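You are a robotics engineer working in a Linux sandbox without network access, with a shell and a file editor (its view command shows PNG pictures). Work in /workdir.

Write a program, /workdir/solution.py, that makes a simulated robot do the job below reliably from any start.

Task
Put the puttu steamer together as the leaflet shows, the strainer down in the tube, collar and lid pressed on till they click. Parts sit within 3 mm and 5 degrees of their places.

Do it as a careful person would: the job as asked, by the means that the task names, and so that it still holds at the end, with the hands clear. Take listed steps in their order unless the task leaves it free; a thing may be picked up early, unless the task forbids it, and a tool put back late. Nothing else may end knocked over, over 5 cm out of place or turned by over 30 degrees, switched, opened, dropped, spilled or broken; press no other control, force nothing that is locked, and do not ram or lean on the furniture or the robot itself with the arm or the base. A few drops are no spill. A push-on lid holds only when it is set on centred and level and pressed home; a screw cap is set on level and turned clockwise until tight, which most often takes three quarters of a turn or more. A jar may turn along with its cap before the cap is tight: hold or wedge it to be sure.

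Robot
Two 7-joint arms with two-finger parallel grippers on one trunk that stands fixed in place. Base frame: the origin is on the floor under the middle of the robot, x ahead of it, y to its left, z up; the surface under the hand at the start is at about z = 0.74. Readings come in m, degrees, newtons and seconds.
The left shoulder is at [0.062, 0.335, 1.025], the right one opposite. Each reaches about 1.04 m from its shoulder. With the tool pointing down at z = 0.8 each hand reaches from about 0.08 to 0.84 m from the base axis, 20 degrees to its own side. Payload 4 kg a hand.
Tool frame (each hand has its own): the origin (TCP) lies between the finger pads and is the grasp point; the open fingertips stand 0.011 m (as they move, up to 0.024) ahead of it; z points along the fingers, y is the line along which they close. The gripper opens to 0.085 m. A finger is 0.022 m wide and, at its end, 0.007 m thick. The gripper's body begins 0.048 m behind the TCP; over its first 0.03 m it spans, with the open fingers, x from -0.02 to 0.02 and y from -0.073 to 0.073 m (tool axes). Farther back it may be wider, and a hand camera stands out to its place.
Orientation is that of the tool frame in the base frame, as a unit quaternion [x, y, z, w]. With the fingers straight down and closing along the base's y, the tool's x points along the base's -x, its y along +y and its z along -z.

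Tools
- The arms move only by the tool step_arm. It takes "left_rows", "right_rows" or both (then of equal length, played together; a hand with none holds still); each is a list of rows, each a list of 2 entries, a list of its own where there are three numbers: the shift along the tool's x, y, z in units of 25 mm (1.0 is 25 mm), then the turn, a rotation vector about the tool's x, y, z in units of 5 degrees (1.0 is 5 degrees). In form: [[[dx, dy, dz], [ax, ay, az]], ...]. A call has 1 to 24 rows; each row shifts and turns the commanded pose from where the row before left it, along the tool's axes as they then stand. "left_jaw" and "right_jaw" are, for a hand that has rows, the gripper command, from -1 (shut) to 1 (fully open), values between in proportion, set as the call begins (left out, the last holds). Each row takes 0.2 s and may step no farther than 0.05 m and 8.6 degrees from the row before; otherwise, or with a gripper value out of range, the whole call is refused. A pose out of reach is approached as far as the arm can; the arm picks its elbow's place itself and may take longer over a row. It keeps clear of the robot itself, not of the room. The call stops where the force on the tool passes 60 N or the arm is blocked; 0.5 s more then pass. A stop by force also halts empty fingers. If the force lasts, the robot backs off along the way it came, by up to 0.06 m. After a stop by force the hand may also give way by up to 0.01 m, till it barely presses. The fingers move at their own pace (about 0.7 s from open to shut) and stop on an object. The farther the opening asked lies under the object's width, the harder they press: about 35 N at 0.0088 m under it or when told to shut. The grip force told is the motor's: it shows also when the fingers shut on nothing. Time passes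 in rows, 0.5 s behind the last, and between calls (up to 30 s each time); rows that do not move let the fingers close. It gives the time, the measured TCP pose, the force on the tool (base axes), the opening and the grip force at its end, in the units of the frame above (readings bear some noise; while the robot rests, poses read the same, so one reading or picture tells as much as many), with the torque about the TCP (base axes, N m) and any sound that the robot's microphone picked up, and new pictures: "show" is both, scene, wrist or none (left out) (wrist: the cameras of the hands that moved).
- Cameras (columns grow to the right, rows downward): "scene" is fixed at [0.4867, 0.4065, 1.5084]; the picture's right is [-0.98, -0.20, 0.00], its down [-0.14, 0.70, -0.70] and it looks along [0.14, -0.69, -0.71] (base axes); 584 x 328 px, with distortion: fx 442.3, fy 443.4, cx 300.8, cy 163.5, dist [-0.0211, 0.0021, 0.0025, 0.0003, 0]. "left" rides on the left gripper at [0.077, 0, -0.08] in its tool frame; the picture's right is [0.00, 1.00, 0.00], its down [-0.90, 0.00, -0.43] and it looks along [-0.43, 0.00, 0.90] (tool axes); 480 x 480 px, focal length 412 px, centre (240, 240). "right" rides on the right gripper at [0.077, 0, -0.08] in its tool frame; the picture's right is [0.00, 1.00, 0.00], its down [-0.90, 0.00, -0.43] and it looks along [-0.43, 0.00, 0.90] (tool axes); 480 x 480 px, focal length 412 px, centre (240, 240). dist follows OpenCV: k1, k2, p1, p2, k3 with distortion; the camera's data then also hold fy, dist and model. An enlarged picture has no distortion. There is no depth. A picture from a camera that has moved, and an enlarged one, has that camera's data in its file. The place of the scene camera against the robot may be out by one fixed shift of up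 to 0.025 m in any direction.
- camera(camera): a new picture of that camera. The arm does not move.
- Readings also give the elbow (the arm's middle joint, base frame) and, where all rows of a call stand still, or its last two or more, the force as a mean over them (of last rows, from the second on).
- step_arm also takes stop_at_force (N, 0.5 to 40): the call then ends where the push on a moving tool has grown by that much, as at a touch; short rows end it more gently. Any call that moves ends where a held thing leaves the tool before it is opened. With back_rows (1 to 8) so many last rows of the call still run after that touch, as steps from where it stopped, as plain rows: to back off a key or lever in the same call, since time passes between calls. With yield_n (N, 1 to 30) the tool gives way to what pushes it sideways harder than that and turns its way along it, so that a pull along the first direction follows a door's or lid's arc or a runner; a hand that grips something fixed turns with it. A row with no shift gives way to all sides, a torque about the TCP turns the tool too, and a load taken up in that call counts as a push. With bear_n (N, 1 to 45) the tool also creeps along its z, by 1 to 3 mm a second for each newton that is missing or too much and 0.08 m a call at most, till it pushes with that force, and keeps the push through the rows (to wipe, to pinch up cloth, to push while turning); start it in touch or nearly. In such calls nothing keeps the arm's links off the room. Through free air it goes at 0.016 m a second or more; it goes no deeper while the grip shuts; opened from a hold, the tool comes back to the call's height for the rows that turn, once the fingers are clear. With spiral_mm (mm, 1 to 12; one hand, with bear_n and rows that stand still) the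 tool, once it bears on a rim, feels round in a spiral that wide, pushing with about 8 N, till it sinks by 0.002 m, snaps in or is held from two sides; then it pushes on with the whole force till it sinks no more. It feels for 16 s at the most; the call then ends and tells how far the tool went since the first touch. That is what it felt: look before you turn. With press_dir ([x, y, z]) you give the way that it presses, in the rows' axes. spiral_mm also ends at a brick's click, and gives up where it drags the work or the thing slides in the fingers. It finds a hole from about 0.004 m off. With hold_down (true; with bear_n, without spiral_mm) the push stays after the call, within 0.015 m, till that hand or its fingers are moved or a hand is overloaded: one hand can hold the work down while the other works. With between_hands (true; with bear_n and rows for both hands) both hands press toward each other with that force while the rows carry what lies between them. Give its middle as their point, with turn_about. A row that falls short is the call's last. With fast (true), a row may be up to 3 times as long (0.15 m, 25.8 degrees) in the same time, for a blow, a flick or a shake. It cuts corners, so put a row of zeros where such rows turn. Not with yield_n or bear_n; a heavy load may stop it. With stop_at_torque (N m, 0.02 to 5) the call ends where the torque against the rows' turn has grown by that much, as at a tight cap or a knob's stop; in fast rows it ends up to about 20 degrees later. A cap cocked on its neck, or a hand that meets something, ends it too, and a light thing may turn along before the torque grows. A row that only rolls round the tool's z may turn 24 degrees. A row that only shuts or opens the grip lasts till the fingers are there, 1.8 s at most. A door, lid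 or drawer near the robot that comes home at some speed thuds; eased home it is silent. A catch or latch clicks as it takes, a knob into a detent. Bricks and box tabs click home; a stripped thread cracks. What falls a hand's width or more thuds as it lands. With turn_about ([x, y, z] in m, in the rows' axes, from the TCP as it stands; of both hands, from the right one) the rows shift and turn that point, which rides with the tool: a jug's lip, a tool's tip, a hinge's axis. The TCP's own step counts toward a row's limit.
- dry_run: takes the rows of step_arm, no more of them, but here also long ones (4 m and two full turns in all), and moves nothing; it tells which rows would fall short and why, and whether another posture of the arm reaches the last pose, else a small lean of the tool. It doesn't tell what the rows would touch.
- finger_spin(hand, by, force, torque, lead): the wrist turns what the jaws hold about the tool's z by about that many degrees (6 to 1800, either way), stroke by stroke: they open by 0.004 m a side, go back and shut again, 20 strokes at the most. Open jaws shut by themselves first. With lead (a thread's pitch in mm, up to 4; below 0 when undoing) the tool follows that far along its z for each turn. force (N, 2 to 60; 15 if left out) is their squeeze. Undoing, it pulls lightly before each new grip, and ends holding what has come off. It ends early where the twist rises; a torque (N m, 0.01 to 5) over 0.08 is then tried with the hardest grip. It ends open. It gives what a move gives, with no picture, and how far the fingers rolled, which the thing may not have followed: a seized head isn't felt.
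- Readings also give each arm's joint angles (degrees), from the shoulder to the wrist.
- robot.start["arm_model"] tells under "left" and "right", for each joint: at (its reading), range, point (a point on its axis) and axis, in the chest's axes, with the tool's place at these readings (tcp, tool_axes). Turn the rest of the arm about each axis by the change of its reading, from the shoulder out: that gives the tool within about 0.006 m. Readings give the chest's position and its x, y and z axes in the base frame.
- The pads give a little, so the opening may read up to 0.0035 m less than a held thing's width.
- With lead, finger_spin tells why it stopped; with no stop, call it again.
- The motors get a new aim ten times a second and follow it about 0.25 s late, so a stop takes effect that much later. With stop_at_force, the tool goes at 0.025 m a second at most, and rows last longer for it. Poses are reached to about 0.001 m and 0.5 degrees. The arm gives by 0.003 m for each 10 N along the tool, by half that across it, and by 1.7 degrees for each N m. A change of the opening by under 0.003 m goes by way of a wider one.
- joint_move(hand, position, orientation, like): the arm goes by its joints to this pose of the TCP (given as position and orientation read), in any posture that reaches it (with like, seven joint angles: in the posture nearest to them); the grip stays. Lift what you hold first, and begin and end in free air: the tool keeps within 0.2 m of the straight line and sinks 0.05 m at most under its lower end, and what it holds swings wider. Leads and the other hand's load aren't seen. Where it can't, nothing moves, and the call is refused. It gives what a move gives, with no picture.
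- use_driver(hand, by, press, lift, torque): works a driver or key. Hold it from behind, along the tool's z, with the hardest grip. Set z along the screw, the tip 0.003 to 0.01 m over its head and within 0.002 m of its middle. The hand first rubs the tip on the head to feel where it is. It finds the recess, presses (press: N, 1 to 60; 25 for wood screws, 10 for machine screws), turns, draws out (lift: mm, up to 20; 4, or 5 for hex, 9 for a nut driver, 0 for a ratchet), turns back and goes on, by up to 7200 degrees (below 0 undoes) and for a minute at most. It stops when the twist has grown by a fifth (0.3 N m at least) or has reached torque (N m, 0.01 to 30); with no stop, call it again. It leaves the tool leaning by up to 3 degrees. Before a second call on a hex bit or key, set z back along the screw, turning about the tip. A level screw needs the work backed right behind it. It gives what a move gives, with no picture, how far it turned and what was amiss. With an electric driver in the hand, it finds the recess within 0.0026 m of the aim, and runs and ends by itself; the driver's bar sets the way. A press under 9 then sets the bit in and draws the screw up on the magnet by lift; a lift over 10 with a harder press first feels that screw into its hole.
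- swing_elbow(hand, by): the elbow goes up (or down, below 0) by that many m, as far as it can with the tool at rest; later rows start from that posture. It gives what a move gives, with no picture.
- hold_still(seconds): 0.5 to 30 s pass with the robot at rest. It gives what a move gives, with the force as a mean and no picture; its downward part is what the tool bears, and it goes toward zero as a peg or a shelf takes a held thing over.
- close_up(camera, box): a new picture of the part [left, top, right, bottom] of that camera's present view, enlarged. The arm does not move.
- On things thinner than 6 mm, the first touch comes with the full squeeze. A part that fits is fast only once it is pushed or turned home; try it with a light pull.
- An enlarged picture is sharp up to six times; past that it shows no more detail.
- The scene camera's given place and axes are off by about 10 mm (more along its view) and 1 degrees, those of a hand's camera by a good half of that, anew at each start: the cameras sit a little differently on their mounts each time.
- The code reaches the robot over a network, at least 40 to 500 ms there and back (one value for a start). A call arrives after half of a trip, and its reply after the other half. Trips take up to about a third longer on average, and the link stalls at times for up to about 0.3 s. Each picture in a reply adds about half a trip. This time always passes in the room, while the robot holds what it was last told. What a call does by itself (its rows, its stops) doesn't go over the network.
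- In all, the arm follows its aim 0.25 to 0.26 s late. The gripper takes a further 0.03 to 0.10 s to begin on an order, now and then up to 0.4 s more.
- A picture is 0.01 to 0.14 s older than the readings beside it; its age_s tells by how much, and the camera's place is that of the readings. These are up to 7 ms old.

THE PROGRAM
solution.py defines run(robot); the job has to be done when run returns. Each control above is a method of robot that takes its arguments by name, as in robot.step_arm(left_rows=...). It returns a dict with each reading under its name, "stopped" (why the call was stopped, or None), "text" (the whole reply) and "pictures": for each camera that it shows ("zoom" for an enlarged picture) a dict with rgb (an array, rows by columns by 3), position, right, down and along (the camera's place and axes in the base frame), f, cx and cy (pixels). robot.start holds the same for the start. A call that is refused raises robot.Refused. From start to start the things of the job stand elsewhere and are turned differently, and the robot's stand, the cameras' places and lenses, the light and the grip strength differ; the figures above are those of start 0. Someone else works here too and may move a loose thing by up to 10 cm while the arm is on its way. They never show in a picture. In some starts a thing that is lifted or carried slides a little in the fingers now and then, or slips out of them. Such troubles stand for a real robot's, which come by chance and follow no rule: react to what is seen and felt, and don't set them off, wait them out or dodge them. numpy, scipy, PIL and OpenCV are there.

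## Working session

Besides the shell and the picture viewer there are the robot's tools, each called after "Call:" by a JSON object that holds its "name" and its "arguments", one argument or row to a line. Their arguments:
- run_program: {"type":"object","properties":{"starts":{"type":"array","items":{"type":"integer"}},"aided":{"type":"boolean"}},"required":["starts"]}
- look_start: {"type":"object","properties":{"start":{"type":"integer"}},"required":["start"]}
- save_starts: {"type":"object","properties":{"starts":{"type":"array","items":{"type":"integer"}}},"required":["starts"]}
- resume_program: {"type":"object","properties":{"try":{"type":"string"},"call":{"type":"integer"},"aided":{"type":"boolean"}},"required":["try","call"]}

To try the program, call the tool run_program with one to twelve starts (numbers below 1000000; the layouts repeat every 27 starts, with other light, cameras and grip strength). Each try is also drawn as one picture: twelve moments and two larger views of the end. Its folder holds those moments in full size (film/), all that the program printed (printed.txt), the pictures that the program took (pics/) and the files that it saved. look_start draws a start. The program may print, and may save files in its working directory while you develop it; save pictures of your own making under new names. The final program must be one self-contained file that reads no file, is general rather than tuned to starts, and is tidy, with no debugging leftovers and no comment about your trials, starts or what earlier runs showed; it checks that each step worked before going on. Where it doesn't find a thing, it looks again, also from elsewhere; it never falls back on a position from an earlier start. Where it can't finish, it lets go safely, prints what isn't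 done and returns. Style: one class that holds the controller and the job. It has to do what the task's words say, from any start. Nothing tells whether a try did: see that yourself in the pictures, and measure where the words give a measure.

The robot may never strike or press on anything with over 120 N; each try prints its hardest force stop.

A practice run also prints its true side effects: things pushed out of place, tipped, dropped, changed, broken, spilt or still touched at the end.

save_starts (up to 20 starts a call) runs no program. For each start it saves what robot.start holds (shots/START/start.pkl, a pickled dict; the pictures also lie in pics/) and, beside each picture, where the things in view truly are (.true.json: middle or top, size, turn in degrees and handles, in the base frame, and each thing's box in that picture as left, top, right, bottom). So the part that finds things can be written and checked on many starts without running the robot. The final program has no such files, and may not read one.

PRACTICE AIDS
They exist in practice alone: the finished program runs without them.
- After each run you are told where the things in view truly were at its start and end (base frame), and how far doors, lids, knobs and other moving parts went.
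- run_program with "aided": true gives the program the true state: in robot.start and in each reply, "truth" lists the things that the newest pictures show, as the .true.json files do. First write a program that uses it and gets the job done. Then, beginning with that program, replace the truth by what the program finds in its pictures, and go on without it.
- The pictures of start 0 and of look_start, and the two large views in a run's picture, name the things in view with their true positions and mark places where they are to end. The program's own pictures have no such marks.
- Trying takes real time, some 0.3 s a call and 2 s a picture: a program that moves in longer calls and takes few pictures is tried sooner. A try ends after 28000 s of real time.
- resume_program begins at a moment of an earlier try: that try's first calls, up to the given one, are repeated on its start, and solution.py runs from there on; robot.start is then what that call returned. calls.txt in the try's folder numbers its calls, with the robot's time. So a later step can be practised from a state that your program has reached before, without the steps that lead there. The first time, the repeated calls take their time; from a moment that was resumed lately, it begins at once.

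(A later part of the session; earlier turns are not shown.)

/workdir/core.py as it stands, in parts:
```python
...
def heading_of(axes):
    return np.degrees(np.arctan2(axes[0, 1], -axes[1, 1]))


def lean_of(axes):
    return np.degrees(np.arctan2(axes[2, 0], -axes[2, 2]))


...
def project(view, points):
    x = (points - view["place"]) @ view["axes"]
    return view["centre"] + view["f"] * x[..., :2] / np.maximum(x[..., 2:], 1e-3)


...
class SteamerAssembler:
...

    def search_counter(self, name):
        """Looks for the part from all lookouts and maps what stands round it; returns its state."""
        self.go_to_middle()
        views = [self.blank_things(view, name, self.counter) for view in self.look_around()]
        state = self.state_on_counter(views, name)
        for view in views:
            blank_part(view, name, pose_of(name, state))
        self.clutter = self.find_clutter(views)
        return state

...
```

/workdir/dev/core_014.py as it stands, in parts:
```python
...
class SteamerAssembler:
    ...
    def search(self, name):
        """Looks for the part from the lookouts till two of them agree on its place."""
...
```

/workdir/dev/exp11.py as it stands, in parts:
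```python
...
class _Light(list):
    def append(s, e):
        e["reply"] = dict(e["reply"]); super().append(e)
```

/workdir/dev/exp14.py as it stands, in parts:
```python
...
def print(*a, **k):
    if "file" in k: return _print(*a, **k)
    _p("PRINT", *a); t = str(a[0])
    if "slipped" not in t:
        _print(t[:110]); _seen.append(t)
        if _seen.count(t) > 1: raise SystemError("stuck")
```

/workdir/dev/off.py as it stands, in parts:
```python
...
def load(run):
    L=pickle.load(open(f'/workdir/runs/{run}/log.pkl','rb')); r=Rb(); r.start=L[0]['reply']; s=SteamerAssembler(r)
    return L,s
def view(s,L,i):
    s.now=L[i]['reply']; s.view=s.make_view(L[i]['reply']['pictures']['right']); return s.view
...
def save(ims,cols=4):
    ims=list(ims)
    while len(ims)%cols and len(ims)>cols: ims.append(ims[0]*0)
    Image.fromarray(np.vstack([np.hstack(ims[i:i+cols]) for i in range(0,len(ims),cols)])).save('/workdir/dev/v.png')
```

Call:
{"name": "run_program", "arguments": {
  "starts": [0,2,4,7,9,12,14,17,20,23],
  "aided": true
}}

```text
start 0: the program ran to its end; ended at 649 s after 281 calls; force stops 0; side effects: puttu lid on the floor; picture: runs/054_start0/film.png
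truly, at the start (base frame, m): round-bellied steamer pot middle [0.662, -0.197, 0.795], turned -96.0 degrees; steamer tube middle [0.701, -0.034, 0.817], turned 52.0 degrees; long-stemmed strainer middle [0.553, -0.022, 0.801], turned 170.0 degrees; red rubber collar middle [0.609, -0.411, 0.752], turned 132.0 degrees; black-knobbed steamer lid middle [0.777, -0.36, 0.759], turned 12.0 degrees; brass ball stem middle [0.624, 0.068, 0.779], turned 90.0 degrees; flat brass ring middle [0.604, 0.158, 0.747], turned -90.0 degrees; tall vase stem middle [0.644, 0.248, 0.785], turned 90.0 degrees; pointed brass finial middle [0.579, 0.343, 0.772], turned 90.0 degrees
truly, at the end (base frame, m): round-bellied steamer pot middle [0.662, -0.197, 0.795], turned -96.0 degrees; steamer tube middle [0.625, -0.173, 0.922], turned 68.0 degrees; long-stemmed strainer middle [0.625, -0.172, 0.927], turned -144.0 degrees; red rubber collar middle [0.625, -0.174, 0.85], turned -166.0 degrees; brass ball stem middle [0.624, 0.068, 0.779], turned 90.0 degrees; cotton wick middle [0.749, 0.076, 0.761], turned -129.0 degrees; pointed brass finial middle [0.579, 0.343, 0.772], turned 90.0 degrees; leaflet middle [0.943, -0.073, 0.873], turned -91.0 degrees; cotton wick middle [0.799, 0.076, 0.761], turned 59.0 degrees; cotton wick middle [0.749, 0.124, 0.761], turned -176.0 degrees; cotton wick middle [0.799, 0.124, 0.761], turned 12.0 degrees; tall vase stem middle [0.644, 0.248, 0.785], turned 90.0 degrees; cotton wick middle [0.749, 0.172, 0.761], turned 137.0 degrees; steel wick tray middle [0.774, 0.148, 0.744], turned -90.0 degrees; flat brass ring middle [0.604, 0.158, 0.747], turned -90.0 degrees; cotton wick middle [0.799, 0.172, 0.761], turned -35.0 degrees
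the lid does not lie where it was seen
the lid was not found
the lid was not found
              ^^^^^^^^^^^^^^^^^^^^^^^^^^
SystemError: stuck

start 2: the program ran to its end; ended at 908 s after 393 calls; force stops 0; side effects: none; picture: runs/054_start2/film.png
truly, at the start (base frame, m): round-bellied steamer pot middle [0.635, -0.259, 0.795], turned -89.0 degrees; steamer tube middle [0.623, -0.058, 0.817], turned 82.0 degrees; long-stemmed strainer middle [0.528, -0.081, 0.801], turned 125.0 degrees; red rubber collar middle [0.484, -0.434, 0.752], turned -57.0 degrees; black-knobbed steamer lid middle [0.704, -0.414, 0.759], turned 37.0 degrees; brass ball stem middle [0.624, 0.018, 0.779], turned 90.0 degrees; flat brass ring middle [0.604, 0.108, 0.747], turned -90.0 degrees; tall vase stem middle [0.644, 0.198, 0.785], turned 90.0 degrees; cotton wick middle [0.749, 0.074, 0.761], turned -176.0 degrees; cotton wick middle [0.749, 0.026, 0.761], turned -129.0 degrees; cotton wick middle [0.749, 0.122, 0.761], turned 137.0 degrees; pointed brass finial middle [0.579, 0.293, 0.772], turned 90.0 degrees; cotton wick middle [0.749, 0.17, 0.761], turned 90.0 degrees; steel wick tray middle [0.774, 0.098, 0.744], turned -90.0 degrees; cotton wick middle [0.799, 0.074, 0.761], turned 12.0 degrees; cotton wick middle [0.799, 0.026, 0.761], turned 59.0 degrees
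truly, at the end (base frame, m): round-bellied steamer pot middle [0.635, -0.26, 0.795], turned -89.0 degrees; steamer tube middle [0.596, -0.242, 0.922], turned 91.0 degrees; long-stemmed strainer middle [0.595, -0.242, 0.927], turned 139.0 degrees; red rubber collar middle [0.596, -0.241, 0.85], turned -33.0 degrees; black-knobbed steamer lid middle [0.596, -0.242, 1.005], turned -178.0 degrees; pointed brass finial middle [0.579, 0.293, 0.772], turned 90.0 degrees; tall vase stem middle [0.644, 0.198, 0.785], turned 90.0 degrees; brass lamp foot middle [0.704, 0.323, 0.778], turned 90.0 degrees; flat brass ring middle [0.604, 0.108, 0.747], turned -90.0 degrees

start 4: the program ran to its end; ended at 687 s after 294 calls; force stops 0; side effects: none; picture: runs/054_start4/film.png
truly, at the start (base frame, m): round-bellied steamer pot middle [0.681, -0.191, 0.795], turned -94.0 degrees; steamer tube middle [0.758, -0.038, 0.817], turned -3.0 degrees; long-stemmed strainer middle [0.671, -0.02, 0.801], turned -148.0 degrees; red rubber collar middle [0.477, -0.289, 0.752], turned 53.0 degrees; black-knobbed steamer lid middle [0.723, -0.37, 0.759], turned -15.0 degrees; brass ball stem middle [0.674, 0.068, 0.779], turned 90.0 degrees; flat brass ring middle [0.654, 0.158, 0.747], turned -90.0 degrees; tall vase stem middle [0.694, 0.248, 0.785], turned 90.0 degrees
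truly, at the end (base frame, m): round-bellied steamer pot middle [0.68, -0.191, 0.795], turned -94.0 degrees; steamer tube middle [0.642, -0.169, 0.922], turned 13.0 degrees; long-stemmed strainer middle [0.643, -0.169, 0.927], turned -46.0 degrees; red rubber collar middle [0.643, -0.169, 0.85], turned 70.0 degrees; black-knobbed steamer lid middle [0.642, -0.169, 1.005], turned -94.0 degrees; pointed brass finial middle [0.629, 0.343, 0.772], turned 90.0 degrees; tall vase stem middle [0.694, 0.248, 0.785], turned 90.0 degrees; brass bell collar middle [0.644, 0.503, 0.75], turned -90.0 degrees; brass lamp foot middle [0.754, 0.373, 0.778], turned 90.0 degrees; flat brass ring middle [0.654, 0.158, 0.747], turned -90.0 degrees

start 7: the program ran to its end; ended at 411 s after 165 calls; force stops 0; side effects: none; picture: runs/054_start7/film.png
truly, at the start (base frame, m): round-bellied steamer pot middle [0.68, -0.244, 0.795], turned -100.0 degrees; steamer tube middle [0.717, -0.072, 0.817], turned 164.0 degrees; long-stemmed strainer middle [0.474, -0.123, 0.801], turned -18.0 degrees; red rubber collar middle [0.444, -0.319, 0.752], turned -170.0 degrees; black-knobbed steamer lid middle [0.663, -0.461, 0.759], turned 18.0 degrees; brass ball stem middle [0.624, 0.018, 0.779], turned 90.0 degrees
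truly, at the end (base frame, m): round-bellied steamer pot middle [0.679, -0.244, 0.795], turned -100.0 degrees; steamer tube middle [0.643, -0.219, 0.922], turned 176.0 degrees; long-stemmed strainer middle [0.447, 0.01, 0.756], turned 109.0 degrees; red rubber collar middle [0.643, -0.218, 0.85], turned -158.0 degrees; black-knobbed steamer lid middle [0.663, -0.461, 0.759], turned 18.0 degrees; brass ball stem middle [0.624, 0.018, 0.779], turned 90.0 degrees; flat brass ring middle [0.604, 0.108, 0.747], turned -90.0 degrees; tall vase stem middle [0.644, 0.198, 0.785], turned 90.0 degrees; cotton wick middle [0.749, 0.026, 0.761], turned -129.0 degrees; cotton wick middle [0.749, 0.074, 0.761], turned -176.0 degrees; pointed brass finial middle [0.579, 0.293, 0.772], turned 90.0 degrees; cotton wick middle [0.749, 0.122, 0.761], turned 137.0 degrees; steel wick tray middle [0.774, 0.098, 0.744], turned -90.0 degrees; cotton wick middle [0.749, 0.17, 0.761], turned 90.0 degrees; cotton wick middle [0.799, 0.026, 0.761], turned 59.0 degrees; cotton wick middle [0.799, 0.074, 0.761], turned 12.0 degrees
the strainer does not lie where it was seen
the strainer does not lie where it was seen
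              ^^^^^^^^^^^^^^^^^^^^^^^^^^
SystemError: stuck

start 9: the program ran to its end; ended at 268 s after 109 calls; force stops 0; side effects: none; picture: runs/054_start9/film.png
truly, at the start (base frame, m): round-bellied steamer pot middle [0.639, -0.202, 0.795], turned -89.0 degrees; steamer tube middle [0.611, -0.043, 0.817], turned -154.0 degrees; long-stemmed strainer middle [0.466, -0.096, 0.801], turned 38.0 degrees; red rubber collar middle [0.343, -0.263, 0.752], turned 78.0 degrees; black-knobbed steamer lid middle [0.573, -0.375, 0.759], turned -152.0 degrees; brass ball stem middle [0.574, 0.068, 0.779], turned 90.0 degrees; flat brass ring middle [0.554, 0.158, 0.747], turned -90.0 degrees; cotton wick middle [0.699, 0.076, 0.761], turned -129.0 degrees; cotton wick middle [0.699, 0.124, 0.761], turned -176.0 degrees; tall vase stem middle [0.594, 0.248, 0.785], turned 90.0 degrees; cotton wick middle [0.699, 0.172, 0.761], turned 137.0 degrees; cotton wick middle [0.749, 0.076, 0.761], turned 59.0 degrees; cotton wick middle [0.749, 0.124, 0.761], turned 12.0 degrees; steel wick tray middle [0.724, 0.148, 0.744], turned -90.0 degrees; cotton wick middle [0.699, 0.22, 0.761], turned 90.0 degrees; cotton wick middle [0.749, 0.172, 0.761], turned -35.0 degrees
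truly, at the end (base frame, m): round-bellied steamer pot middle [0.638, -0.202, 0.795], turned -89.0 degrees; steamer tube middle [0.598, -0.184, 0.922], turned -135.0 degrees; long-stemmed strainer middle [0.531, -0.123, 0.798], turned 62.0 degrees; red rubber collar middle [0.599, -0.184, 0.85], turned -147.0 degrees; black-knobbed steamer lid middle [0.573, -0.375, 0.759], turned -152.0 degrees; pointed brass finial middle [0.529, 0.343, 0.772], turned 90.0 degrees; cotton wick middle [0.699, 0.076, 0.761], turned -129.0 degrees; cotton wick middle [0.749, 0.076, 0.761], turned 59.0 degrees; brass ball stem middle [0.574, 0.068, 0.779], turned 90.0 degrees; tall vase stem middle [0.594, 0.248, 0.785], turned 90.0 degrees; cotton wick middle [0.699, 0.124, 0.761], turned -176.0 degrees; cotton wick middle [0.749, 0.124, 0.761], turned 12.0 degrees; leaflet middle [0.912, -0.229, 0.873], turned -93.0 degrees; brass bell collar middle [0.544, 0.503, 0.75], turned -90.0 degrees; brass lamp foot middle [0.654, 0.373, 0.778], turned 90.0 degrees; steel wick tray middle [0.724, 0.148, 0.744], turned -90.0 degrees
the strainer was not found
the strainer was not found
              ^^^^^^^^^^^^^^^^^^^^^^^^^^
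SystemError: stuck

start 12: the program ran to its end; ended at 846 s after 357 calls; force stops 0; side effects: puttu lid on the floor; picture: runs/054_start12/film.png
truly, at the start (base frame, m): round-bellied steamer pot middle [0.624, -0.2, 0.795], turned -86.0 degrees; steamer tube middle [0.691, -0.055, 0.817], turned 89.0 degrees; long-stemmed strainer middle [0.561, -0.026, 0.801], turned -54.0 degrees; red rubber collar middle [0.369, -0.268, 0.752], turned -126.0 degrees; black-knobbed steamer lid middle [0.4, -0.125, 0.759], turned 139.0 degrees; brass ball stem middle [0.574, 0.068, 0.779], turned 90.0 degrees; flat brass ring middle [0.554, 0.158, 0.747], turned -90.0 degrees; tall vase stem middle [0.594, 0.248, 0.785], turned 90.0 degrees; cotton wick middle [0.699, 0.076, 0.761], turned -129.0 degrees; cotton wick middle [0.699, 0.124, 0.761], turned -176.0 degrees; cotton wick middle [0.699, 0.172, 0.761], turned 137.0 degrees; pointed brass finial middle [0.529, 0.343, 0.772], turned 90.0 degrees
truly, at the end (base frame, m): round-bellied steamer pot middle [0.624, -0.2, 0.795], turned -86.0 degrees; steamer tube middle [0.583, -0.183, 0.922], turned 106.0 degrees; long-stemmed strainer middle [0.583, -0.183, 0.927], turned -177.0 degrees; red rubber collar middle [0.583, -0.184, 0.85], turned -20.0 degrees; black-knobbed steamer lid middle [0.36, 0.105, 0.019], turned -92.0 degrees; pointed brass finial middle [0.529, 0.343, 0.772], turned 90.0 degrees; cotton wick middle [0.699, 0.076, 0.761], turned -129.0 degrees; cotton wick middle [0.749, 0.076, 0.761], turned 59.0 degrees; brass ball stem middle [0.574, 0.068, 0.779], turned 90.0 degrees; tall vase stem middle [0.594, 0.248, 0.785], turned 90.0 degrees; cotton wick middle [0.699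, 0.124, 0.761], turned -176.0 degrees; leaflet middle [0.873, -0.229, 0.873], turned -90.0 degrees; cotton wick middle [0.749, 0.124, 0.761], turned 12.0 degrees; brass lamp foot middle [0.654, 0.373, 0.778], turned 90.0 degrees; steel wick tray middle [0.724, 0.148, 0.744], turned -90.0 degrees; cotton wick middle [0.699, 0.172, 0.761], turned 137.0 degrees
the arm was stopped in row 4 (right hand): the arm was blocked (upper arm on something outside); the commanded
the lid was not found
the lid was not found
              ^^^^^^^^^^^^^^^^^^^^^^^^^^
SystemError: stuck

start 14: the program ran to its end; ended at 1254 s after 544 calls; force stops 0; side effects: none; picture: runs/054_start14/film.png
truly, at the start (base frame, m): round-bellied steamer pot middle [0.719, -0.187, 0.795], turned -94.0 degrees; steamer tube middle [0.729, -0.016, 0.817], turned -37.0 degrees; long-stemmed strainer middle [0.585, -0.007, 0.801], turned -41.0 degrees; red rubber collar middle [0.462, -0.187, 0.752], turned -52.0 degrees; black-knobbed steamer lid middle [0.607, -0.416, 0.759], turned -90.0 degrees; brass ball stem middle [0.674, 0.068, 0.779], turned 90.0 degrees; flat brass ring middle [0.654, 0.158, 0.747], turned -90.0 degrees; tall vase stem middle [0.694, 0.248, 0.785], turned 90.0 degrees; cotton wick middle [0.799, 0.076, 0.761], turned -129.0 degrees; cotton wick middle [0.799, 0.124, 0.761], turned -176.0 degrees; cotton wick middle [0.799, 0.172, 0.761], turned 137.0 degrees; cotton wick middle [0.849, 0.076, 0.761], turned 59.0 degrees; cotton wick middle [0.799, 0.22, 0.761], turned 90.0 degrees; steel wick tray middle [0.824, 0.148, 0.744], turned -90.0 degrees; cotton wick middle [0.849, 0.124, 0.761], turned 12.0 degrees
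truly, at the end (base frame, m): round-bellied steamer pot middle [0.719, -0.187, 0.795], turned -94.0 degrees; steamer tube middle [0.681, -0.165, 0.922], turned -37.0 degrees; long-stemmed strainer middle [0.68, -0.166, 0.927], turned -71.0 degrees; red rubber collar middle [0.681, -0.165, 0.85], turned -33.0 degrees; black-knobbed steamer lid middle [0.681, -0.165, 1.005], turned 42.0 degrees; tall vase stem middle [0.694, 0.248, 0.785], turned 90.0 degrees; brass lamp foot middle [0.754, 0.373, 0.778], turned 90.0 degrees; flat brass ring middle [0.654, 0.158, 0.747], turned -90.0 degrees

start 17: the program ran to its end; ended at 1081 s after 468 calls; force stops 0; side effects: none; picture: runs/054_start17/film.png
truly, at the start (base frame, m): round-bellied steamer pot middle [0.608, -0.191, 0.795], turned -90.0 degrees; steamer tube middle [0.618, -0.035, 0.817], turned 29.0 degrees; long-stemmed strainer middle [0.395, -0.098, 0.801], turned 7.0 degrees; red rubber collar middle [0.491, -0.347, 0.752], turned 95.0 degrees; black-knobbed steamer lid middle [0.613, -0.359, 0.759], turned 178.0 degrees; brass ball stem middle [0.574, 0.068, 0.779], turned 90.0 degrees; flat brass ring middle [0.554, 0.158, 0.747], turned -90.0 degrees
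truly, at the end (base frame, m): round-bellied steamer pot middle [0.608, -0.191, 0.795], turned -90.0 degrees; steamer tube middle [0.569, -0.172, 0.922], turned 46.0 degrees; long-stemmed strainer middle [0.569, -0.172, 0.927], turned -89.0 degrees; red rubber collar middle [0.569, -0.172, 0.85], turned 112.0 degrees; black-knobbed steamer lid middle [0.569, -0.172, 1.005], turned -114.0 degrees; tall vase stem middle [0.594, 0.248, 0.785], turned 90.0 degrees; brass lamp foot middle [0.654, 0.373, 0.778], turned 90.0 degrees; flat brass ring middle [0.554, 0.158, 0.747], turned -90.0 degrees; cotton wick middle [0.699, 0.172, 0.761], turned 137.0 degrees; brass ball stem middle [0.574, 0.068, 0.779], turned 90.0 degrees; cotton wick middle [0.749, 0.22, 0.761], turned -82.0 degrees

start 20: the program ran to its end; ended at 967 s after 402 calls; force stops 0; side effects: none; picture: runs/054_start20/film.png
truly, at the start (base frame, m): round-bellied steamer pot middle [0.713, -0.19, 0.795], turned -88.0 degrees; steamer tube middle [0.671, -0.007, 0.817], turned -2.0 degrees; long-stemmed strainer middle [0.513, -0.196, 0.801], turned -52.0 degrees; red rubber collar middle [0.586, -0.375, 0.752], turned -140.0 degrees; black-knobbed steamer lid middle [0.703, -0.407, 0.759], turned -122.0 degrees; brass ball stem middle [0.674, 0.068, 0.779], turned 90.0 degrees; flat brass ring middle [0.654, 0.158, 0.747], turned -90.0 degrees; tall vase stem middle [0.694, 0.248, 0.785], turned 90.0 degrees; cotton wick middle [0.799, 0.076, 0.761], turned -129.0 degrees; cotton wick middle [0.799, 0.124, 0.761], turned -176.0 degrees; cotton wick middle [0.799, 0.172, 0.761], turned 137.0 degrees; pointed brass finial middle [0.629, 0.343, 0.772], turned 90.0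 degrees; cotton wick middle [0.849, 0.076, 0.761], turned 59.0 degrees; cotton wick middle [0.799, 0.22, 0.761], turned 90.0 degrees
truly, at the end (base frame, m): round-bellied steamer pot middle [0.713, -0.19, 0.795], turned -87.0 degrees; steamer tube middle [0.672, -0.172, 0.922], turned 10.0 degrees; long-stemmed strainer middle [0.673, -0.172, 0.927], turned -125.0 degrees; red rubber collar middle [0.673, -0.173, 0.85], turned -124.0 degrees; black-knobbed steamer lid middle [0.672, -0.172, 1.005], turned 58.0 degrees; pointed brass finial middle [0.629, 0.343, 0.772], turned 90.0 degrees; tall vase stem middle [0.694, 0.248, 0.785], turned 90.0 degrees; brass bell collar middle [0.644, 0.503, 0.75], turned -90.0 degrees; brass lamp foot middle [0.754, 0.373, 0.778], turned 90.0 degrees; flat brass ring middle [0.654, 0.158, 0.747], turned -90.0 degrees

start 23: the program ran to its end; ended at 374 s after 161 calls; force stops 0; side effects: none; picture: runs/054_start23/film.png
truly, at the start (base frame, m): round-bellied steamer pot middle [0.596, -0.182, 0.795], turned -91.0 degrees; steamer tube middle [0.714, -0.018, 0.817], turned -130.0 degrees; long-stemmed strainer middle [0.579, -0.03, 0.801], turned -53.0 degrees; red rubber collar middle [0.513, -0.39, 0.752], turned 172.0 degrees; black-knobbed steamer lid middle [0.626, -0.419, 0.759], turned -109.0 degrees; brass ball stem middle [0.574, 0.068, 0.779], turned 90.0 degrees; flat brass ring middle [0.554, 0.158, 0.747], turned -90.0 degrees; tall vase stem middle [0.594, 0.248, 0.785], turned 90.0 degrees; cotton wick middle [0.699, 0.076, 0.761], turned -129.0 degrees; cotton wick middle [0.699, 0.124, 0.761], turned -176.0 degrees; cotton wick middle [0.699, 0.172, 0.761], turned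 137.0 degrees; pointed brass finial middle [0.529, 0.343, 0.772], turned 90.0 degrees; cotton wick middle [0.699, 0.22, 0.761], turned 90.0 degrees; cotton wick middle [0.749, 0.076, 0.761], turned 59.0 degrees; steel wick tray middle [0.724, 0.148, 0.744], turned -90.0 degrees; cotton wick middle [0.749, 0.124, 0.761], turned 12.0 degrees
truly, at the end (base frame, m): round-bellied steamer pot middle [0.596, -0.182, 0.795], turned -91.0 degrees; steamer tube middle [0.557, -0.163, 0.922], turned -127.0 degrees; long-stemmed strainer middle [0.592, -0.263, 0.789], turned 5.0 degrees; red rubber collar middle [0.557, -0.163, 0.85], turned -140.0 degrees; black-knobbed steamer lid middle [0.626, -0.419, 0.759], turned -109.0 degrees; pointed brass finial middle [0.529, 0.343, 0.772], turned 90.0 degrees; cotton wick middle [0.699, 0.076, 0.761], turned -129.0 degrees; cotton wick middle [0.749, 0.076, 0.761], turned 59.0 degrees; brass ball stem middle [0.574, 0.068, 0.779], turned 90.0 degrees; tall vase stem middle [0.594, 0.248, 0.785], turned 90.0 degrees; cotton wick middle [0.699, 0.124, 0.761], turned -176.0 degrees; cotton wick middle [0.749, 0.124, 0.761], turned 12.0 degrees; leaflet middle [0.914, -0.193, 0.873], turned -91.0 degrees; brass bell collar middle [0.544, 0.503, 0.75], turned -90.0 degrees; brass lamp foot middle [0.654, 0.373, 0.778], turned 90.0 degrees; steel wick tray middle [0.724, 0.148, 0.744], turned -90.0 degrees
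the strainer was not found
the strainer was not found
              ^^^^^^^^^^^^^^^^^^^^^^^^^^
SystemError: stuck
```

```bash
cd /workdir; for d in runs/054_*; do echo "== $d"; grep -n "^DROP\|search_counter\|PRINT" $d/dev.txt | grep -v slipped | sed 's/search_counter//; s/clutter [0-9]* //; s/  */ /g' | cut -c1-130; done
```

```text
== runs/054_start0
133:DROP strainer [ 592.7 -127.7 1035.7] pot [ 624.8 -172. 739.9]
200: strainer yaw 156 foot [490.6 -41.1 765.5] tilt 99.0 | err [ 0.6 0.4 -0.1] tt 99 (8.1s)
288: strainer yaw 212 foot [498.8 86.8 765.5] tilt 99.0 | err [ 0.5 0.3 -0.1] tt 99 (8.0s)
331:DROP strainer [ 570.9 -269.1 1056.7] pot [ 624.9 -172.1 739.9]
399: strainer yaw 0 foot [ 570.2 -271.3 739.9] tilt 0.0 | err [ 0.2 0.7 -0.1] tt 0 (2.5s)
456:DROP lid [ 617.8 -210.8 1037.9] pot [ 625.1 -172.5 739.8]
522: lid yaw 212 foot [ 224.7 -425.4 773.1] tilt 133.0 | err [ 110.5 -242.9 693.8] tt 132 (8.4s)
530:PRINT the lid does not lie where it was seen
596:PRINT the lid was not found
660:PRINT the lid was not found
666: state = self.(name)
670: File "solution.py", line 1021, in 
== runs/054_start12
134:DROP strainer [ 518.9 -96.5 1056.5] pot [ 583.9 -183.2 739.8]
202: strainer yaw 159 foot [485.7 -84. 765.3] tilt 99.0 | err [ 1.4 -0.4 -0.2] tt 99 (8.4s)
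290: strainer yaw 211 foot [447.4 85.3 765.3] tilt 99.0 | err [ 1.6 -0.5 -0.2] tt 99 (7.0s)
321:PRINT the arm was stopped in row 4 (right hand): the arm was blocked (upper arm on something outside); the commanded pose is n
392: strainer yaw 0 foot [ 397.6 -300.8 739.8] tilt 0.0 | err [ 0.6 0.2 -0.2] tt 0 (2.5s)
415:DROP strainer [ 574.9 -297.2 1058.5] pot [ 583.9 -184.1 739.8]
483: strainer yaw 0 foot [ 575. -296.5 739.8] tilt 0.0 | err [ 1. -0.5 -0.2] tt 0 (2.7s)
539:DROP lid [ 522.4 -129.1 1059.8] pot [ 583.8 -183. 739.7]
605: lid yaw 0 foot [386.5 -58.5 739.7] tilt 0.0 | err [ 1.5 -0.5 0.2] tt 0 (2.9s)
627:DROP lid [ 525.4 -123.3 1060.8] pot [ 584. -183.1 739.7]
693: lid yaw 0 foot [396.6 -1.6 739.7] tilt 0.0 | err [ 1.6 -0.6 0.2] tt 0 (2.6s)
716:DROP lid [ 537.6 -141. 1050. ] pot [ 583.7 -183.4 739.7]
782:PRINT the lid was not found
846:PRINT the lid was not found
852: state = self.(name)
856: File "solution.py", line 1021, in 
== runs/054_start14
165:DROP strainer [ 598.9 -74.6 1054.7] pot [ 680. -165. 739.6]
234: strainer yaw 0 foot [599.5 -73.4 739.6] tilt 0.0 | err [-0.5 -0.4 -0.4] tt 0 (2.7s)
313: strainer yaw 207 foot [566.8 -88.2 765.1] tilt 99.0 | err [ 0.1 -0.5 -0.4] tt 99 (8.0s)
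356:DROP strainer [ 625.1 -261.1 1054.8] pot [ 680.7 -165.5 739.6]
425: strainer yaw 78 foot [ 491.3 -253.1 765.1] tilt 99.0 | err [-1.2 -1.2 -0.4] tt 99 (7.3s)
504: strainer yaw 77 foot [ 497.9 -222.4 765.1] tilt 99.0 | err [-0.8 -0.6 -0.4] tt 99 (8.5s)
580:DROP lid [ 643.1 -257.4 1054.9] pot [ 679.9 -166.1 739.5]
646: lid yaw 339 foot [ 769.2 -372.3 772.8] tilt 133.0 | err [-1.5 -0.4 -0.5] tt 133 (8.9s)
727: lid yaw 62 foot [ 444.7 -260.6 772.8] tilt 133.0 | err [-1.7 -1. -0.5] tt 133 (7.2s)
803: lid yaw 0 foot [ 453.1 -241.8 778.5] tilt 180.0 | err [-0.9 0.2 -0. ] tt 180 (8.8s)
885: lid yaw 38 foot [ 432.5 -253. 772.8] tilt 133.0 | err [-1.3 -1.2 -0.5] tt 132 (8.8s)
965: lid yaw 0 foot [ 417.6 -258.9 739.5] tilt 0.0 | err [-0.4 -0.9 -0. ] tt 0 (2.7s)
989:DROP lid [ 660. -249.1 1059.7] pot [ 680.5 -165.9 739.5]
1055: lid yaw 118 foot [ 649.9 -381.2 772.8] tilt 133.0 | err [ 0.1 -1.7 -0.5] tt 133 (8.6s)
1104:DROP lid [ 659.7 -250.5 1057.6] pot [ 680.4 -166. 739.4]
1170: lid yaw 56 foot [ 482.7 -433. 772.7] tilt 133.0 | err [-1.4 -1.1 -0.6] tt 133 (8.7s)
== runs/054_start17
131:DROP strainer [ 538. -129.3 1036.6] pot [ 569.9 -171.2 739.6]
198: strainer yaw 135 foot [391.4 24.4 765.1] tilt 99.0 | err [ 0.8 0. -0.4] tt 99 (8.4s)
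252:DROP strainer [ 567.3 -278.8 1054.6] pot [ 570.1 -171.6 739.6]
320: strainer yaw 0 foot [ 568.3 -278.2 739.6] tilt 0.0 | err [ 1.3 0.8 -0.4] tt 0 (2.3s)
377:DROP lid [ 560.4 -212.5 1034.6] pot [ 570. -171.8 739.6]
443: lid yaw 166 foot [ 603.8 -279. 772.9] tilt 133.0 | err [ 1. 0.5 -0.4] tt 133 (8.7s)
519: lid yaw 0 foot [ 468.6 -384.9 739.6] tilt 0.0 | err [0.6 0.1 0.1] tt 0 (2.7s)
541:DROP lid [ 560.6 -212.4 1038.4] pot [ 570. -171.8 739.6]
607: lid yaw 112 foot [ 578.4 -277.5 772.9] tilt 133.0 | err [ 1.1 -0.3 -0.4] tt 133 (8.8s)
691: lid yaw 266 foot [383.6 82.4 772.9] tilt 133.0 | err [ 0.5 1.2 -0.4] tt 133 (7.9s)
786: lid yaw 340 foot [ 396.6 -360.1 772.9] tilt 133.0 | err [ 0. 0.1 -0.4] tt 133 (8.1s)
830:DROP lid [ 547. -254.2 1059.7] pot [ 569.9 -171.7 739.6]
896: lid yaw 67 foot [ 442. -451.2 772.9] tilt 133.0 | err [ 0.5 -1. -0.4] tt 133 (7.5s)
1007: lid yaw 0 foot [ 406.7 -189.3 739.6] tilt 0.0 | err [1.7 0.7 0.1] tt 0 (3.0s)
== runs/054_start2
132:DROP strainer [ 569.3 -189.6 1037.4] pot [ 596.3 -241. 739.7]
199: strainer yaw 94 foot [ 495.4 -132.5 765.2] tilt 99.0 | err [ 0.7 -0.4 -0.3] tt 99 (8.4s)
245:DROP strainer [ 585.4 -294.5 1036.6] pot [ 596.3 -241.9 739.7]
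312: strainer yaw 261 foot [ 578.1 -350.4 765.2] tilt 99.0 | err [ 0.7 0.1 -0.3] tt 99 (7.6s)
396: strainer yaw 4 foot [343. -8.8 765.2] tilt 99.0 | err [ 1.1 0.1 -0.3] tt 99 (7.8s)
475:DROP lid [ 582.3 -281.7 1036.8] pot [ 596.5 -241.9 739.7]
541: lid yaw 241 foot [ 502. -342.4 773. ] tilt 133.0 | err [ 0. 1.1 -0.3] tt 133 (8.7s)
605:DROP lid [ 566.8 -320. 1059.5] pot [ 596.4 -241.6 739.6]
671: lid yaw 26 foot [ 377.8 -471.8 772.9] tilt 133.0 | err [-0.4 -0.5 -0.4] tt 133 (8.9s)
719:DROP lid [ 567.4 -322.2 1057.6] pot [ 596.7 -241.7 739.6]
785: lid yaw 112 foot [ 474. -519.3 772.9] tilt 133.0 | err [ 0.7 -2.1 -0.4] tt 133 (8.6s)
== runs/054_start20
144:DROP strainer [ 580.4 -119.1 1060.8] pot [ 673.6 -172.9 739.7]
213: strainer yaw 288 foot [ 523.9 -156.4 765.3] tilt 99.0 | err [ 0.5 -0.7 -0.3] tt 99 (8.3s)
323: strainer yaw 0 foot [ 450.6 -293.6 739.8] tilt 0.0 | err [ 0.6 -0.6 -0.2] tt 0 (2.3s)
343:DROP strainer [ 578. -118.8 1055.2] pot [ 673.7 -173. 739.7]
412: strainer yaw 0 foot [ 577.3 -118.7 739.7] tilt 0.0 | err [ 0.3 -0.7 -0.3] tt 0 (2.3s)
469:DROP lid [ 648.8 -236.8 1047.4] pot [ 673.6 -173.8 739.7]
535: lid yaw 269 foot [ 562.9 -271.8 773. ] tilt 133.0 | err [-0.5 -0.1 -0.3] tt 133 (8.4s)
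612: lid yaw 239 foot [ 583.6 -252.7 773. ] tilt 133.0 | err [ 1.3 0.1 -0.3] tt 133 (9.0s)
723: lid yaw 0 foot [ 447.4 -296.4 739.7] tilt 0.0 | err [ 0.4 -1.4 0.2] tt 0 (2.8s)
745:DROP lid [ 659.9 -213.7 1036.4] pot [ 673.9 -173.7 739.7]
811: lid yaw 0 foot [ 594.8 -339. 739.7] tilt 0.0 | err [ 0.8 -1. 0.2] tt 0 (2.6s)
832:DROP lid [ 652.1 -257.7 1060.5] pot [ 673.6 -173.6 739.7]
898: lid yaw 0 foot [ 593.7 -440.7 739.7] tilt 0.0 | err [ 0.7 -0.7 0.2] tt 0 (2.6s)
== runs/054_start23
190: strainer yaw 197 foot [541.9 -42. 764.8] tilt 99.0 | err [ 0.4 -0.9 -0.7] tt 99 (8.4s)
241:DROP strainer [ 555. -220.1 1036. ] pot [ 556.5 -164.7 739.3]
308:PRINT the strainer was not found
373:PRINT the strainer was not found
379: state = self.(name)
383: File "solution.py", line 1021, in 
== runs/054_start4
131:DROP strainer [ 546. -115.7 1059.3] pot [ 642.8 -168.5 739.9]
200: strainer yaw 0 foot [ 545.6 -114.8 739.9] tilt 0.0 | err [ 0.6 0.2 -0.1] tt 0 (2.5s)
222:DROP strainer [ 545.7 -112.2 1060.1] pot [ 642.8 -168.5 739.9]
290: strainer yaw 100 foot [541.4 -84.3 765.5] tilt 99.0 | err [ 0.3 0.1 -0.1] tt 99 (7.9s)
366:DROP lid [ 624.1 -249. 1059.9] pot [ 643.1 -169.3 739.9]
432: lid yaw 0 foot [ 565.8 -398.8 739.9] tilt 0.0 | err [0.8 0.2 0.4] tt 0 (2.2s)
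453:DROP lid [ 622.1 -251. 1058.3] pot [ 642.9 -169.5 739.9]
519: lid yaw 0 foot [ 541.3 -396.9 739.9] tilt 0.0 | err [0.3 0.1 0.4] tt 0 (3.0s)
541:DROP lid [ 627.4 -231. 1048.4] pot [ 642.9 -169.3 739.9]
607: lid yaw 212 foot [ 599.6 -334.8 773.2] tilt 133.0 | err [ 1.5 0.6 -0.1] tt 133 (8.1s)
== runs/054_start7
153:DROP strainer [ 574.6 -171.8 1044.9] pot [ 643.2 -217.8 739.3]
221: strainer yaw 155 foot [426.6 -95.2 764.9] tilt 99.0 | err [-0.1 1.1 -0.7] tt 99 (8.1s)
304: strainer yaw 198 foot [504.8 28.7 764.9] tilt 99.0 | err [ 0.5 0.1 -0.7] tt 99 (7.0s)
312:PRINT the strainer does not lie where it was seen
378: strainer yaw 198 foot [504.8 29.3 764.9] tilt 99.0 | err [ 0.5 0.7 -0.7] tt 99 (7.9s)
386:PRINT the strainer does not lie where it was seen
== runs/054_start9
129:DROP strainer [ 565.6 -139.5 1038. ] pot [ 598. -183.3 740.1]
196:PRINT the strainer was not found
261:PRINT the strainer was not found
267: state = self.(name)
271: File "solution.py", line 1021, in 
```

```bash
cd /workdir; for s in 9 23; do grep "^END" runs/054_start$s/dev.txt | grep -o "'strainer': ([^)]*)"; grep "best_state" runs/054_start$s/dev.txt | tail -2; done; echo; sed -n 303,312p runs/054_start7/dev.txt | cut -c1-170; echo; sed -n 289,326p runs/054_start12/dev.txt | cut -c1-200
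```

```text
'strainer': ([0.531, -0.123, 0.798], 50)
     best_state strainer 11 183520 [ 653.2 -486.   756.1] [183.  99.] 0.26
     best_state strainer 11 183520 [ 653.1 -486.   756.1] [183.7  99. ] 0.26
'strainer': ([0.592, -0.263, 0.789], 64)
     best_state strainer 11 183520 [ 595.6 -259.3  755.3] [72.7 99. ] 0.25
     best_state strainer 11 183520 [ 819.3 -488.6  755.3] [183.7  99. ] 0.25

     best_state strainer 11 195920 [447.5  10.1 755.3] [198.  99.] 0.54
     search_counter strainer yaw 198 clutter 679 foot [504.8  28.7 764.9] tilt 99.0 | err [ 0.5  0.1 -0.7] tt 99 (7.0s)
     plan_lift strainer [471.3  12.6 772.9] heading 21 lean 51 back [0. 0. 1.] 
     route [ 700  -41 1059] [ 585  -14 1059] [ 471   13 1059] [471  13 858] 
[134] t=336.9  rows=8 jaw=-0.31 p=[ 499.7    8.  1061.4] F=[-1.1 -0.6 -0.3] w=29.9 
[135] t=340.2  rows=8 jaw=-0.31 p=[472.7  12.8 859.7] F=[-0.5 -0.4  0.1] w=29.9 
[136] t=341.1  rows=1 jaw=-0.31 p=[472.9  13.  860.2] F=[-0.1 -0.1 -0.2] w=29.9 
     travel q=[ 39.  38.  -5. 136.  -9. -47. -20.] elbow y -0.1743 
     best_state strainer 1 1 [436.9  18.8 755.3] [185.1  99. ] 0.09
PRINT the strainer does not lie where it was seen

     best_state strainer 11 183520 [395.6  54.5 755.8] [210.7  99. ] 0.54
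     search_counter strainer yaw 211 clutter 961 foot [447.4  85.3 765.3] tilt 99.0 | err [ 1.6 -0.5 -0.2] tt 99 (7.0s)
     plan_lift strainer [388.6  50.3 770.9] heading -149 lean -35 back [0. 0. 1.] (1.7s)
     route None (12.7s)
     route [ 700  -40 1100] [ 600 -145 1100] [ 500 -250 1100] [ 500 -250 1100] 
[127] t=332.5  rows=8 p=[ 525.5 -223.8 1096.7] F=[-0.6 -1.4  0.3] w=85.2 
[128] t=334.3  rows=2 p=[ 501.  -252.4 1098. ] F=[-0.2 -0.2  0.8] w=85.2 
[129] t=336.7 joint_move position=[0.5, -0.25, 1.1] p=[ 500.1 -250.5 1100.2] F=[ 0.1 -0.6  0.4] w=85.2 
[130] t=338.3  rows=3 jaw=-0.31 p=[ 500.1 -250.4 1100.1] F=[0.1 0.  0.3] w=29.7 
     route [ 501 -250 1099] [ 445 -100 1099] [389  50 856] [389  50 856] 
[131] t=340.6  rows=8 jaw=-0.31 p=[ 461.6 -143.4 1100.4] F=[ 0.7  0.6 -0.7] w=29.7 
[132] t=342.8  rows=8 jaw=-0.31 p=[413.9 -25.3 978.1] F=[-0.3 -0.2 -0.1] w=29.7 
[133] t=345.0  rows=8 jaw=-0.31 p=[389.3  49.3 856.6] F=[ 0.8  0.7 -0.1] w=29.7 
     travel q=[  73.   29.   20.  126.  -48.   -8. -158.] elbow y -0.1351 (12.9s)
     best_state strainer 1 1 [393.7  54.5 755.8] [210.7  99. ] 0.76
[134] t=349.5  rows=19 saf=3 p=[384.1  51.6 771.4] F=[ 0.3 -0.2  0.1] w=29.7 
[135] t=351.2  rows=3 jaw=-1.0 p=[384.1  51.7 771.6] F=[ 0.5 -0.2  0.1] w=4.9 
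[136] t=353.8  rows=10 p=[383.8  49.7 842.1] F=[ 0.1  0.3 -0.9] w=4.9 
     plan_landing [ 390.1 -285.3  807.6] heading -60 lean 65 tilt 1 
     route [384  50 888] [ 387 -118  888] [ 390 -285  888] [ 390 -285  848] 
[137] t=357.6  rows=8 p=[385.8 -74.6 887.2] F=[ 0.3  0.1 -0.5] w=4.9 
[138] t=359.8  rows=8 p=[ 389.7 -241.8  886.9] F=[ 0.  -0.5 -1.1] w=4.9 
[139] t=361.6  rows=6 p=[ 389.5 -283.9  846.4] F=[ 0.   0.  -0.4] w=4.9 
     travel q=[  43.   53.  -18.  125. -113.  -80.   -4.] elbow y -0.1031 
[140] t=365.2  rows=16 saf=2 p=[ 387.5 -284.9  809.1] F=[ 0.2 -0.5  0.7] w=4.9 STOP touch 15
[141] t=366.9  rows=3 jaw=-0.18 p=[ 387.5 -284.9  809.1] F=[-0.4 -0.7  0. ] w=34.7 
[142] t=369.3  rows=9 p=[ 388.7 -285.2  909.4] F=[0.  0.7 0.8] w=34.7 
     route [ 390 -285  908] [ 472 -259 1100] [ 500 -250 1100] [ 500 -250 1100] 
[143] t=372.0  rows=8 p=[ 477.6 -254.7 1102.8] F=[-1.   0.1  0. ] w=34.7 
[144] t=373.3 swing_elbow by=0.15 p=[ 477.9 -254.7 1102.1] F=[-0.1  0.6 -0.5] w=34.7  right hand out of reach, approached as far as the arm can: row 1
[145] t=375.4  rows=5 p=[ 488.7 -250.1 1105. ] F=[-0.6 -0.4 -0.3] w=34.7 STOP stopped in row 4 (right hand): the arm was blocked (upper arm on something outside); the commanded pose is now the measure
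[146] t=377.0 swing_elbow by=0.15 p=[ 488.6 -249.9 1105.1] F=[ 0.4 -0.4 -0.1] w=34.7  right hand out of reach, approached as far as the arm can: row 1
PRINT the arm was stopped in row 4 (right hand): the arm was blocked (upper arm on something outside); the commanded pose is now the measured one
     route None (7.0s)
     route None (7.1s)
     route None (7.7s)
     route [ 490 -250 1104] [ 495 -250 1104] [ 500 -250 1104] [ 500 -250 1100] 
[147] t=401.0  rows=8 p=[ 499.4 -248.9 1101.9] F=[ 0.2 -0.6 -0.4] w=34.7 
```

```bash
cd /workdir/dev; cat > t67.py <<'EOT'
from off import *
L,s=load('054_start12')
print(s.limits.tolist())
for i in range(139,150):
    r=L[i]['reply']; a=Rotation.from_quat(r['right_orientation']).as_matrix()
    print(i,L[i]['tag'],np.round(r['right_joint angles']),r['right_elbow'],f'h{heading_of(a):.0f} l{lean_of(a):.0f}')
print(L[145]['reply']['text'][:600])
L,s=load('054_start7'); v=view(s,L,136)
Image.fromarray(L[136]['reply']['pictures']['right']['rgb']).save('v.png')
print(project(v,np.array([[.4475,.0101,.7553],[.5048,.0287,.7649]])))
EOT
python3 t67.py
```

```text
[[-175.0, 175.0], [-126.0, 126.0], [-175.0, 175.0], [12.0, 145.0], [-175.0, 175.0], [-117.0, 117.0], [-175.0, 175.0]]
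139 step [  43.   53.  -18.  125. -113.  -80.   -4.] [0.307, -0.1031, 1.2811] h-60 l65
140 step [  44.   59.  -18.  124. -111.  -78.   -8.] [0.327, -0.0876, 1.2411] h-60 l65
141 step [  44.   59.  -18.  124. -111.  -78.   -8.] [0.327, -0.0876, 1.2411] h-60 l65
142 step [  41.   43.  -21.  126. -117.  -84.    6.] [0.2739, -0.1505, 1.3379] h-60 l65
143 step [ -35.   20.  -88.  102. -124.  -80.   94.] [0.1676, -0.4219, 1.4237] h-24 l34
144 swin [ -31.   12.  -75.  103. -132.  -71.  101.] [0.1237, -0.3822, 1.4397] h-24 l35
145 step [ -44.   19.  -85.   95. -140.  -73.  125.] [0.1466, -0.4278, 1.4237] h-9 l23
146 swin [ -35.   10.  -65.   95. -152.  -66.  136.] [0.108, -0.3739, 1.44] h-9 l23
147 step [ -19.   20.  -55.   83. -149.  -82.  103.] [0.1867, -0.3829, 1.4231] h-40 l15
148 join [45.  8. 38. 91. -4. 67. -6.] [0.1087, -0.2909, 1.443] h0 l15
149 step [45.  8. 38. 91. -4. 67. -6.] [0.1087, -0.2909, 1.443] h0 l15
t: 375.4
left_position: [0.4769, 0.3602, 1.0806]
left_orientation: [-0.001, 1.0, 0.0, 0.0]
left_force: [0.3, 0.1, -0.2]
left_moment: [-0.01, 0.0, -0.02]
left_width: 0.0852
left_finger_force: 0.0
left_joint angles: [-27.7, 17.5, -32.6, 82.1, 9.4, 83.0, 175.1]
left_elbow: [0.1659, 0.3944, 1.4309]
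right_position: [0.4887, -0.2501, 1.105]
right_orientation: [0.977, -0.068, 0.195, 0.048]
right_force: [-0.6, -0.4, -0.3]
right_moment: [0.04, 0.05, 0.01]
right_width: 0.0347
right_finger_force: 0.1
right_joint angles: [-43.9, 19.2, -84.8, 95.3, -139.6, -72.6, 124.7]
right_elbow: [0.1466, -0.4278, 1.423
[[305.49 460.57]
 [299.7  322.31]]
```

View /workdir/dev/v.png

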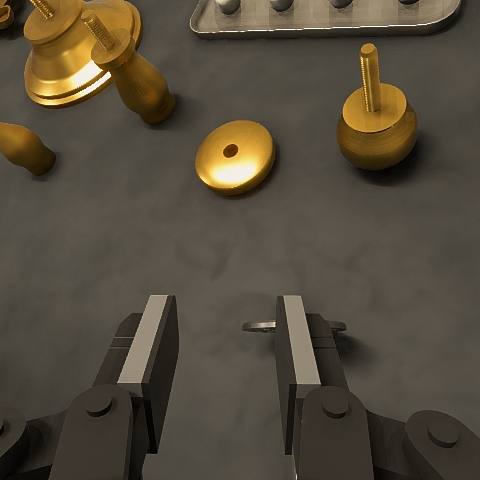

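```bash
cd /workdir/dev; grep -c "swing_elbow" ../runs/0[45]*/dev.txt | grep -v ":0" | sed 's/..\/runs\///; s/\/dev.txt//' | tr '\n' ' '; echo; cat > t68.py <<'EOT'
from off import *
import glob,re
for d in sorted(glob.glob('/workdir/runs/0[3-5]*_start*')):
    try: T=open(d+'/dev.txt').read()
    except: continue
    if 'plan_landing' not in T: continue
    wall=float(re.search(r'wall (\S+)',T)[1]); L=pickle.load(open(d+'/log.pkl','rb'))
    J=[i for i,l in enumerate(L) if l['tag']=='join']
    for j in J[1:]:
        k=j-1
        while 'right_jaw' not in L[k].get('args',{}) and j-k<8: k-=1
        q0=L[k+1]['reply']['right_joint angles']; q1=L[j-1]['reply']['right_joint angles']
        e=min(L[i]['reply']['right_elbow'][1] for i in range(k+1,j+1))-wall
        if q0[5]<5 or e<0.11: print(d[-12:].strip('s/'),j,np.round(q0).astype(int),np.round(q1).astype(int),f'{e:.3f}')
EOT
OMP_NUM_THREADS=1 timeout 550 python3 t68.py | sed 's/  */ /g'
```

```text
041_start5:1 044_start144:1 044_start145:1 044_start146:1 044_start147:1 044_start148:1 044_start149:1 044_start150:1 044_start152:1 044_start153:1 044_start154:3 044_start155:2 048_start177:4 053_start156:1 054_start12:2 054_start20:1 054_start23:4 
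032_start3 95 [ 25 41 41 117 73 -10 76] [ 6 8 -8 90 5 68 -14] 0.254Traceback (most recent call last):
  File "/workdir/dev/t68.py", line 7, in <module>
    wall=float(re.search(r'wall (\S+)',T)[1]); L=pickle.load(open(d+'/log.pkl','rb'))
               ~~~~~~~~~~~~~~~~~~~~~~~~~~^^^
TypeError: 'NoneType' object is not subscriptable
```

```bash
cd /workdir/dev; sed -i "s/if 'plan_landing' not in T: continue/if 'plan_landing' not in T or not re.search(r'wall (-\\\\S+)',T): continue/; s/r'wall (\\\\S+)'/r'wall (-\\\\S+)'/" t68.py; OMP_NUM_THREADS=1 timeout 550 python3 t68.py | sed 's/  */ /g'; grep -B4 -A2 swing_elbow ../runs/053_start156/dev.txt ../runs/054_start20/dev.txt -h | cut -c1-150
```

```text
032_start3 95 [ 25 41 41 117 73 -10 76] [ 6 8 -8 90 5 68 -14] 0.254
041_start5 192 [ -13 24 -54 70 -150 -88 127] [ -16 18 -49 84 -152 -80 106] 0.109
048_start177 159 [ -2 52 3 76 -21 47 78] [ 30 8 20 90 0 68 -10] 0.104
048_start177 221 [ -1 52 5 76 -23 48 79] [ 35 7 26 91 0 67 -10] 0.109
048_start177 385 [ 7 37 5 118 -64 -7 47] [ 71 16 77 91 -17 70 7] 0.182
053_start157 185 [ 92 74 76 124 -29 31 -69] [137 -14 114 91 19 70 -26] 0.103
054_start12 103 [ 68 34 20 117 20 3 -45] [ 33 7 23 91 -1 68 -10] 0.179
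054_start12 105 [ 68 34 20 117 20 3 -45] [45 8 39 91 -3 68 -7] 0.179
054_start12 148 [ 41 43 -21 126 -117 -84 6] [ -19 20 -55 83 -149 -82 103] 0.060
054_start14 229 [ 39 33 -15 129 -34 -42 22] [-12 10 -29 88 10 69 -19] 0.139
054_start23 100 [162 -54 140 78 27 105 -12] [149 -9 133 91 12 68 -18] 0.071
[1] t=2.6  left_rows=8 p=[ 380.  -259.  1123.3] F=[ 0.1 -0.6  0.4] w=85.2 
[2] t=5.1  rows=8 p=[ 460.  -249.8 1079.5] F=[0.3 0.5 0.2] w=85.2 
[3] t=7.6 swing_elbow by=0.15 p=[ 459.9 -249.7 1079.9] F=[-0.1  0.4 -0.2] w=85.2  right hand out of reach, approached as far as the arm can: row 1
[4] t=10.1  rows=8 p=[ 468.  -249.6 1084. ] F=[ 0.2 -0.4 -0.2] w=85.2 
[5] t=12.7  rows=8 p=[ 496.2 -250.  1098.4] F=[-0.3  0.5 -0.6] w=85.2 
--
     route None (5.1s)
     route None (5.3s)
     route None (5.0s)
     route None (4.5s)
[101] t=268.1 swing_elbow by=0.15 p=[ 444.2 -286.1  950.7] F=[-0.1 -0.1  0.6] w=34.4 
     route [ 467 -302  950] [ 483 -299  993] [ 524 -282 1149] [ 513 -178 1196] [ 500 -250 1100] (1.6s)
[102] t=272.7  rows=8 p=[ 523.1 -281.  1152.3] F=[ 0.6  0.7 -0.7] w=34.4 
```

```bash
cd /workdir; cat > dev/t69.py <<'EOT'
import glob,re,numpy as np,collections
Q=[]
for f in sorted(glob.glob('/workdir/runs/0[3-5]*/dev.txt')):
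    T=open(f).read()
    for m in re.finditer(r'travel q=\[([^\]]*)\]',T):
        q=[float(x) for x in m[1].split()]
        if q[5]<-15 or q[1]<-25 or abs(q[4])>110: Q.append((f.split('/')[-2],)+tuple(int(x) for x in q))
print(sum(open(f).read().count('plan_landing') for f in glob.glob('/workdir/runs/0[3-5]*/dev.txt')),'landings')
last=None
for r in Q:
    if last and last[0]==r[0] and max(abs(a-b) for a,b in zip(r[1:],last[1:]))<15: continue
    print(*r); last=r
EOT
python3 dev/t69.py | head -50
```

```text
83 landings
041_start5 97 39 56 128 -113 18 -96
041_start5 41 52 -14 121 -110 -78 4
041_start5 -44 20 -63 112 -153 -51 148
041_start5 -9 40 -59 65 -143 -83 157
042_start15 21 45 -33 138 -15 -53 4
048_start177 9 52 30 129 -134 68 158
052_start177 10 50 25 112 -118 46 140
054_start0 66 37 18 127 -17 -30 -7
054_start12 43 53 -18 125 -113 -80 -4
054_start14 57 41 46 138 -148 49 140
054_start14 38 43 -17 129 -30 -52 17
054_start23 71 40 34 140 -8 -38 -26
054_start23 174 -53 164 80 17 94 1
054_start4 45 49 72 129 -113 49 -56
054_start7 39 38 -5 136 -9 -47 -20
```

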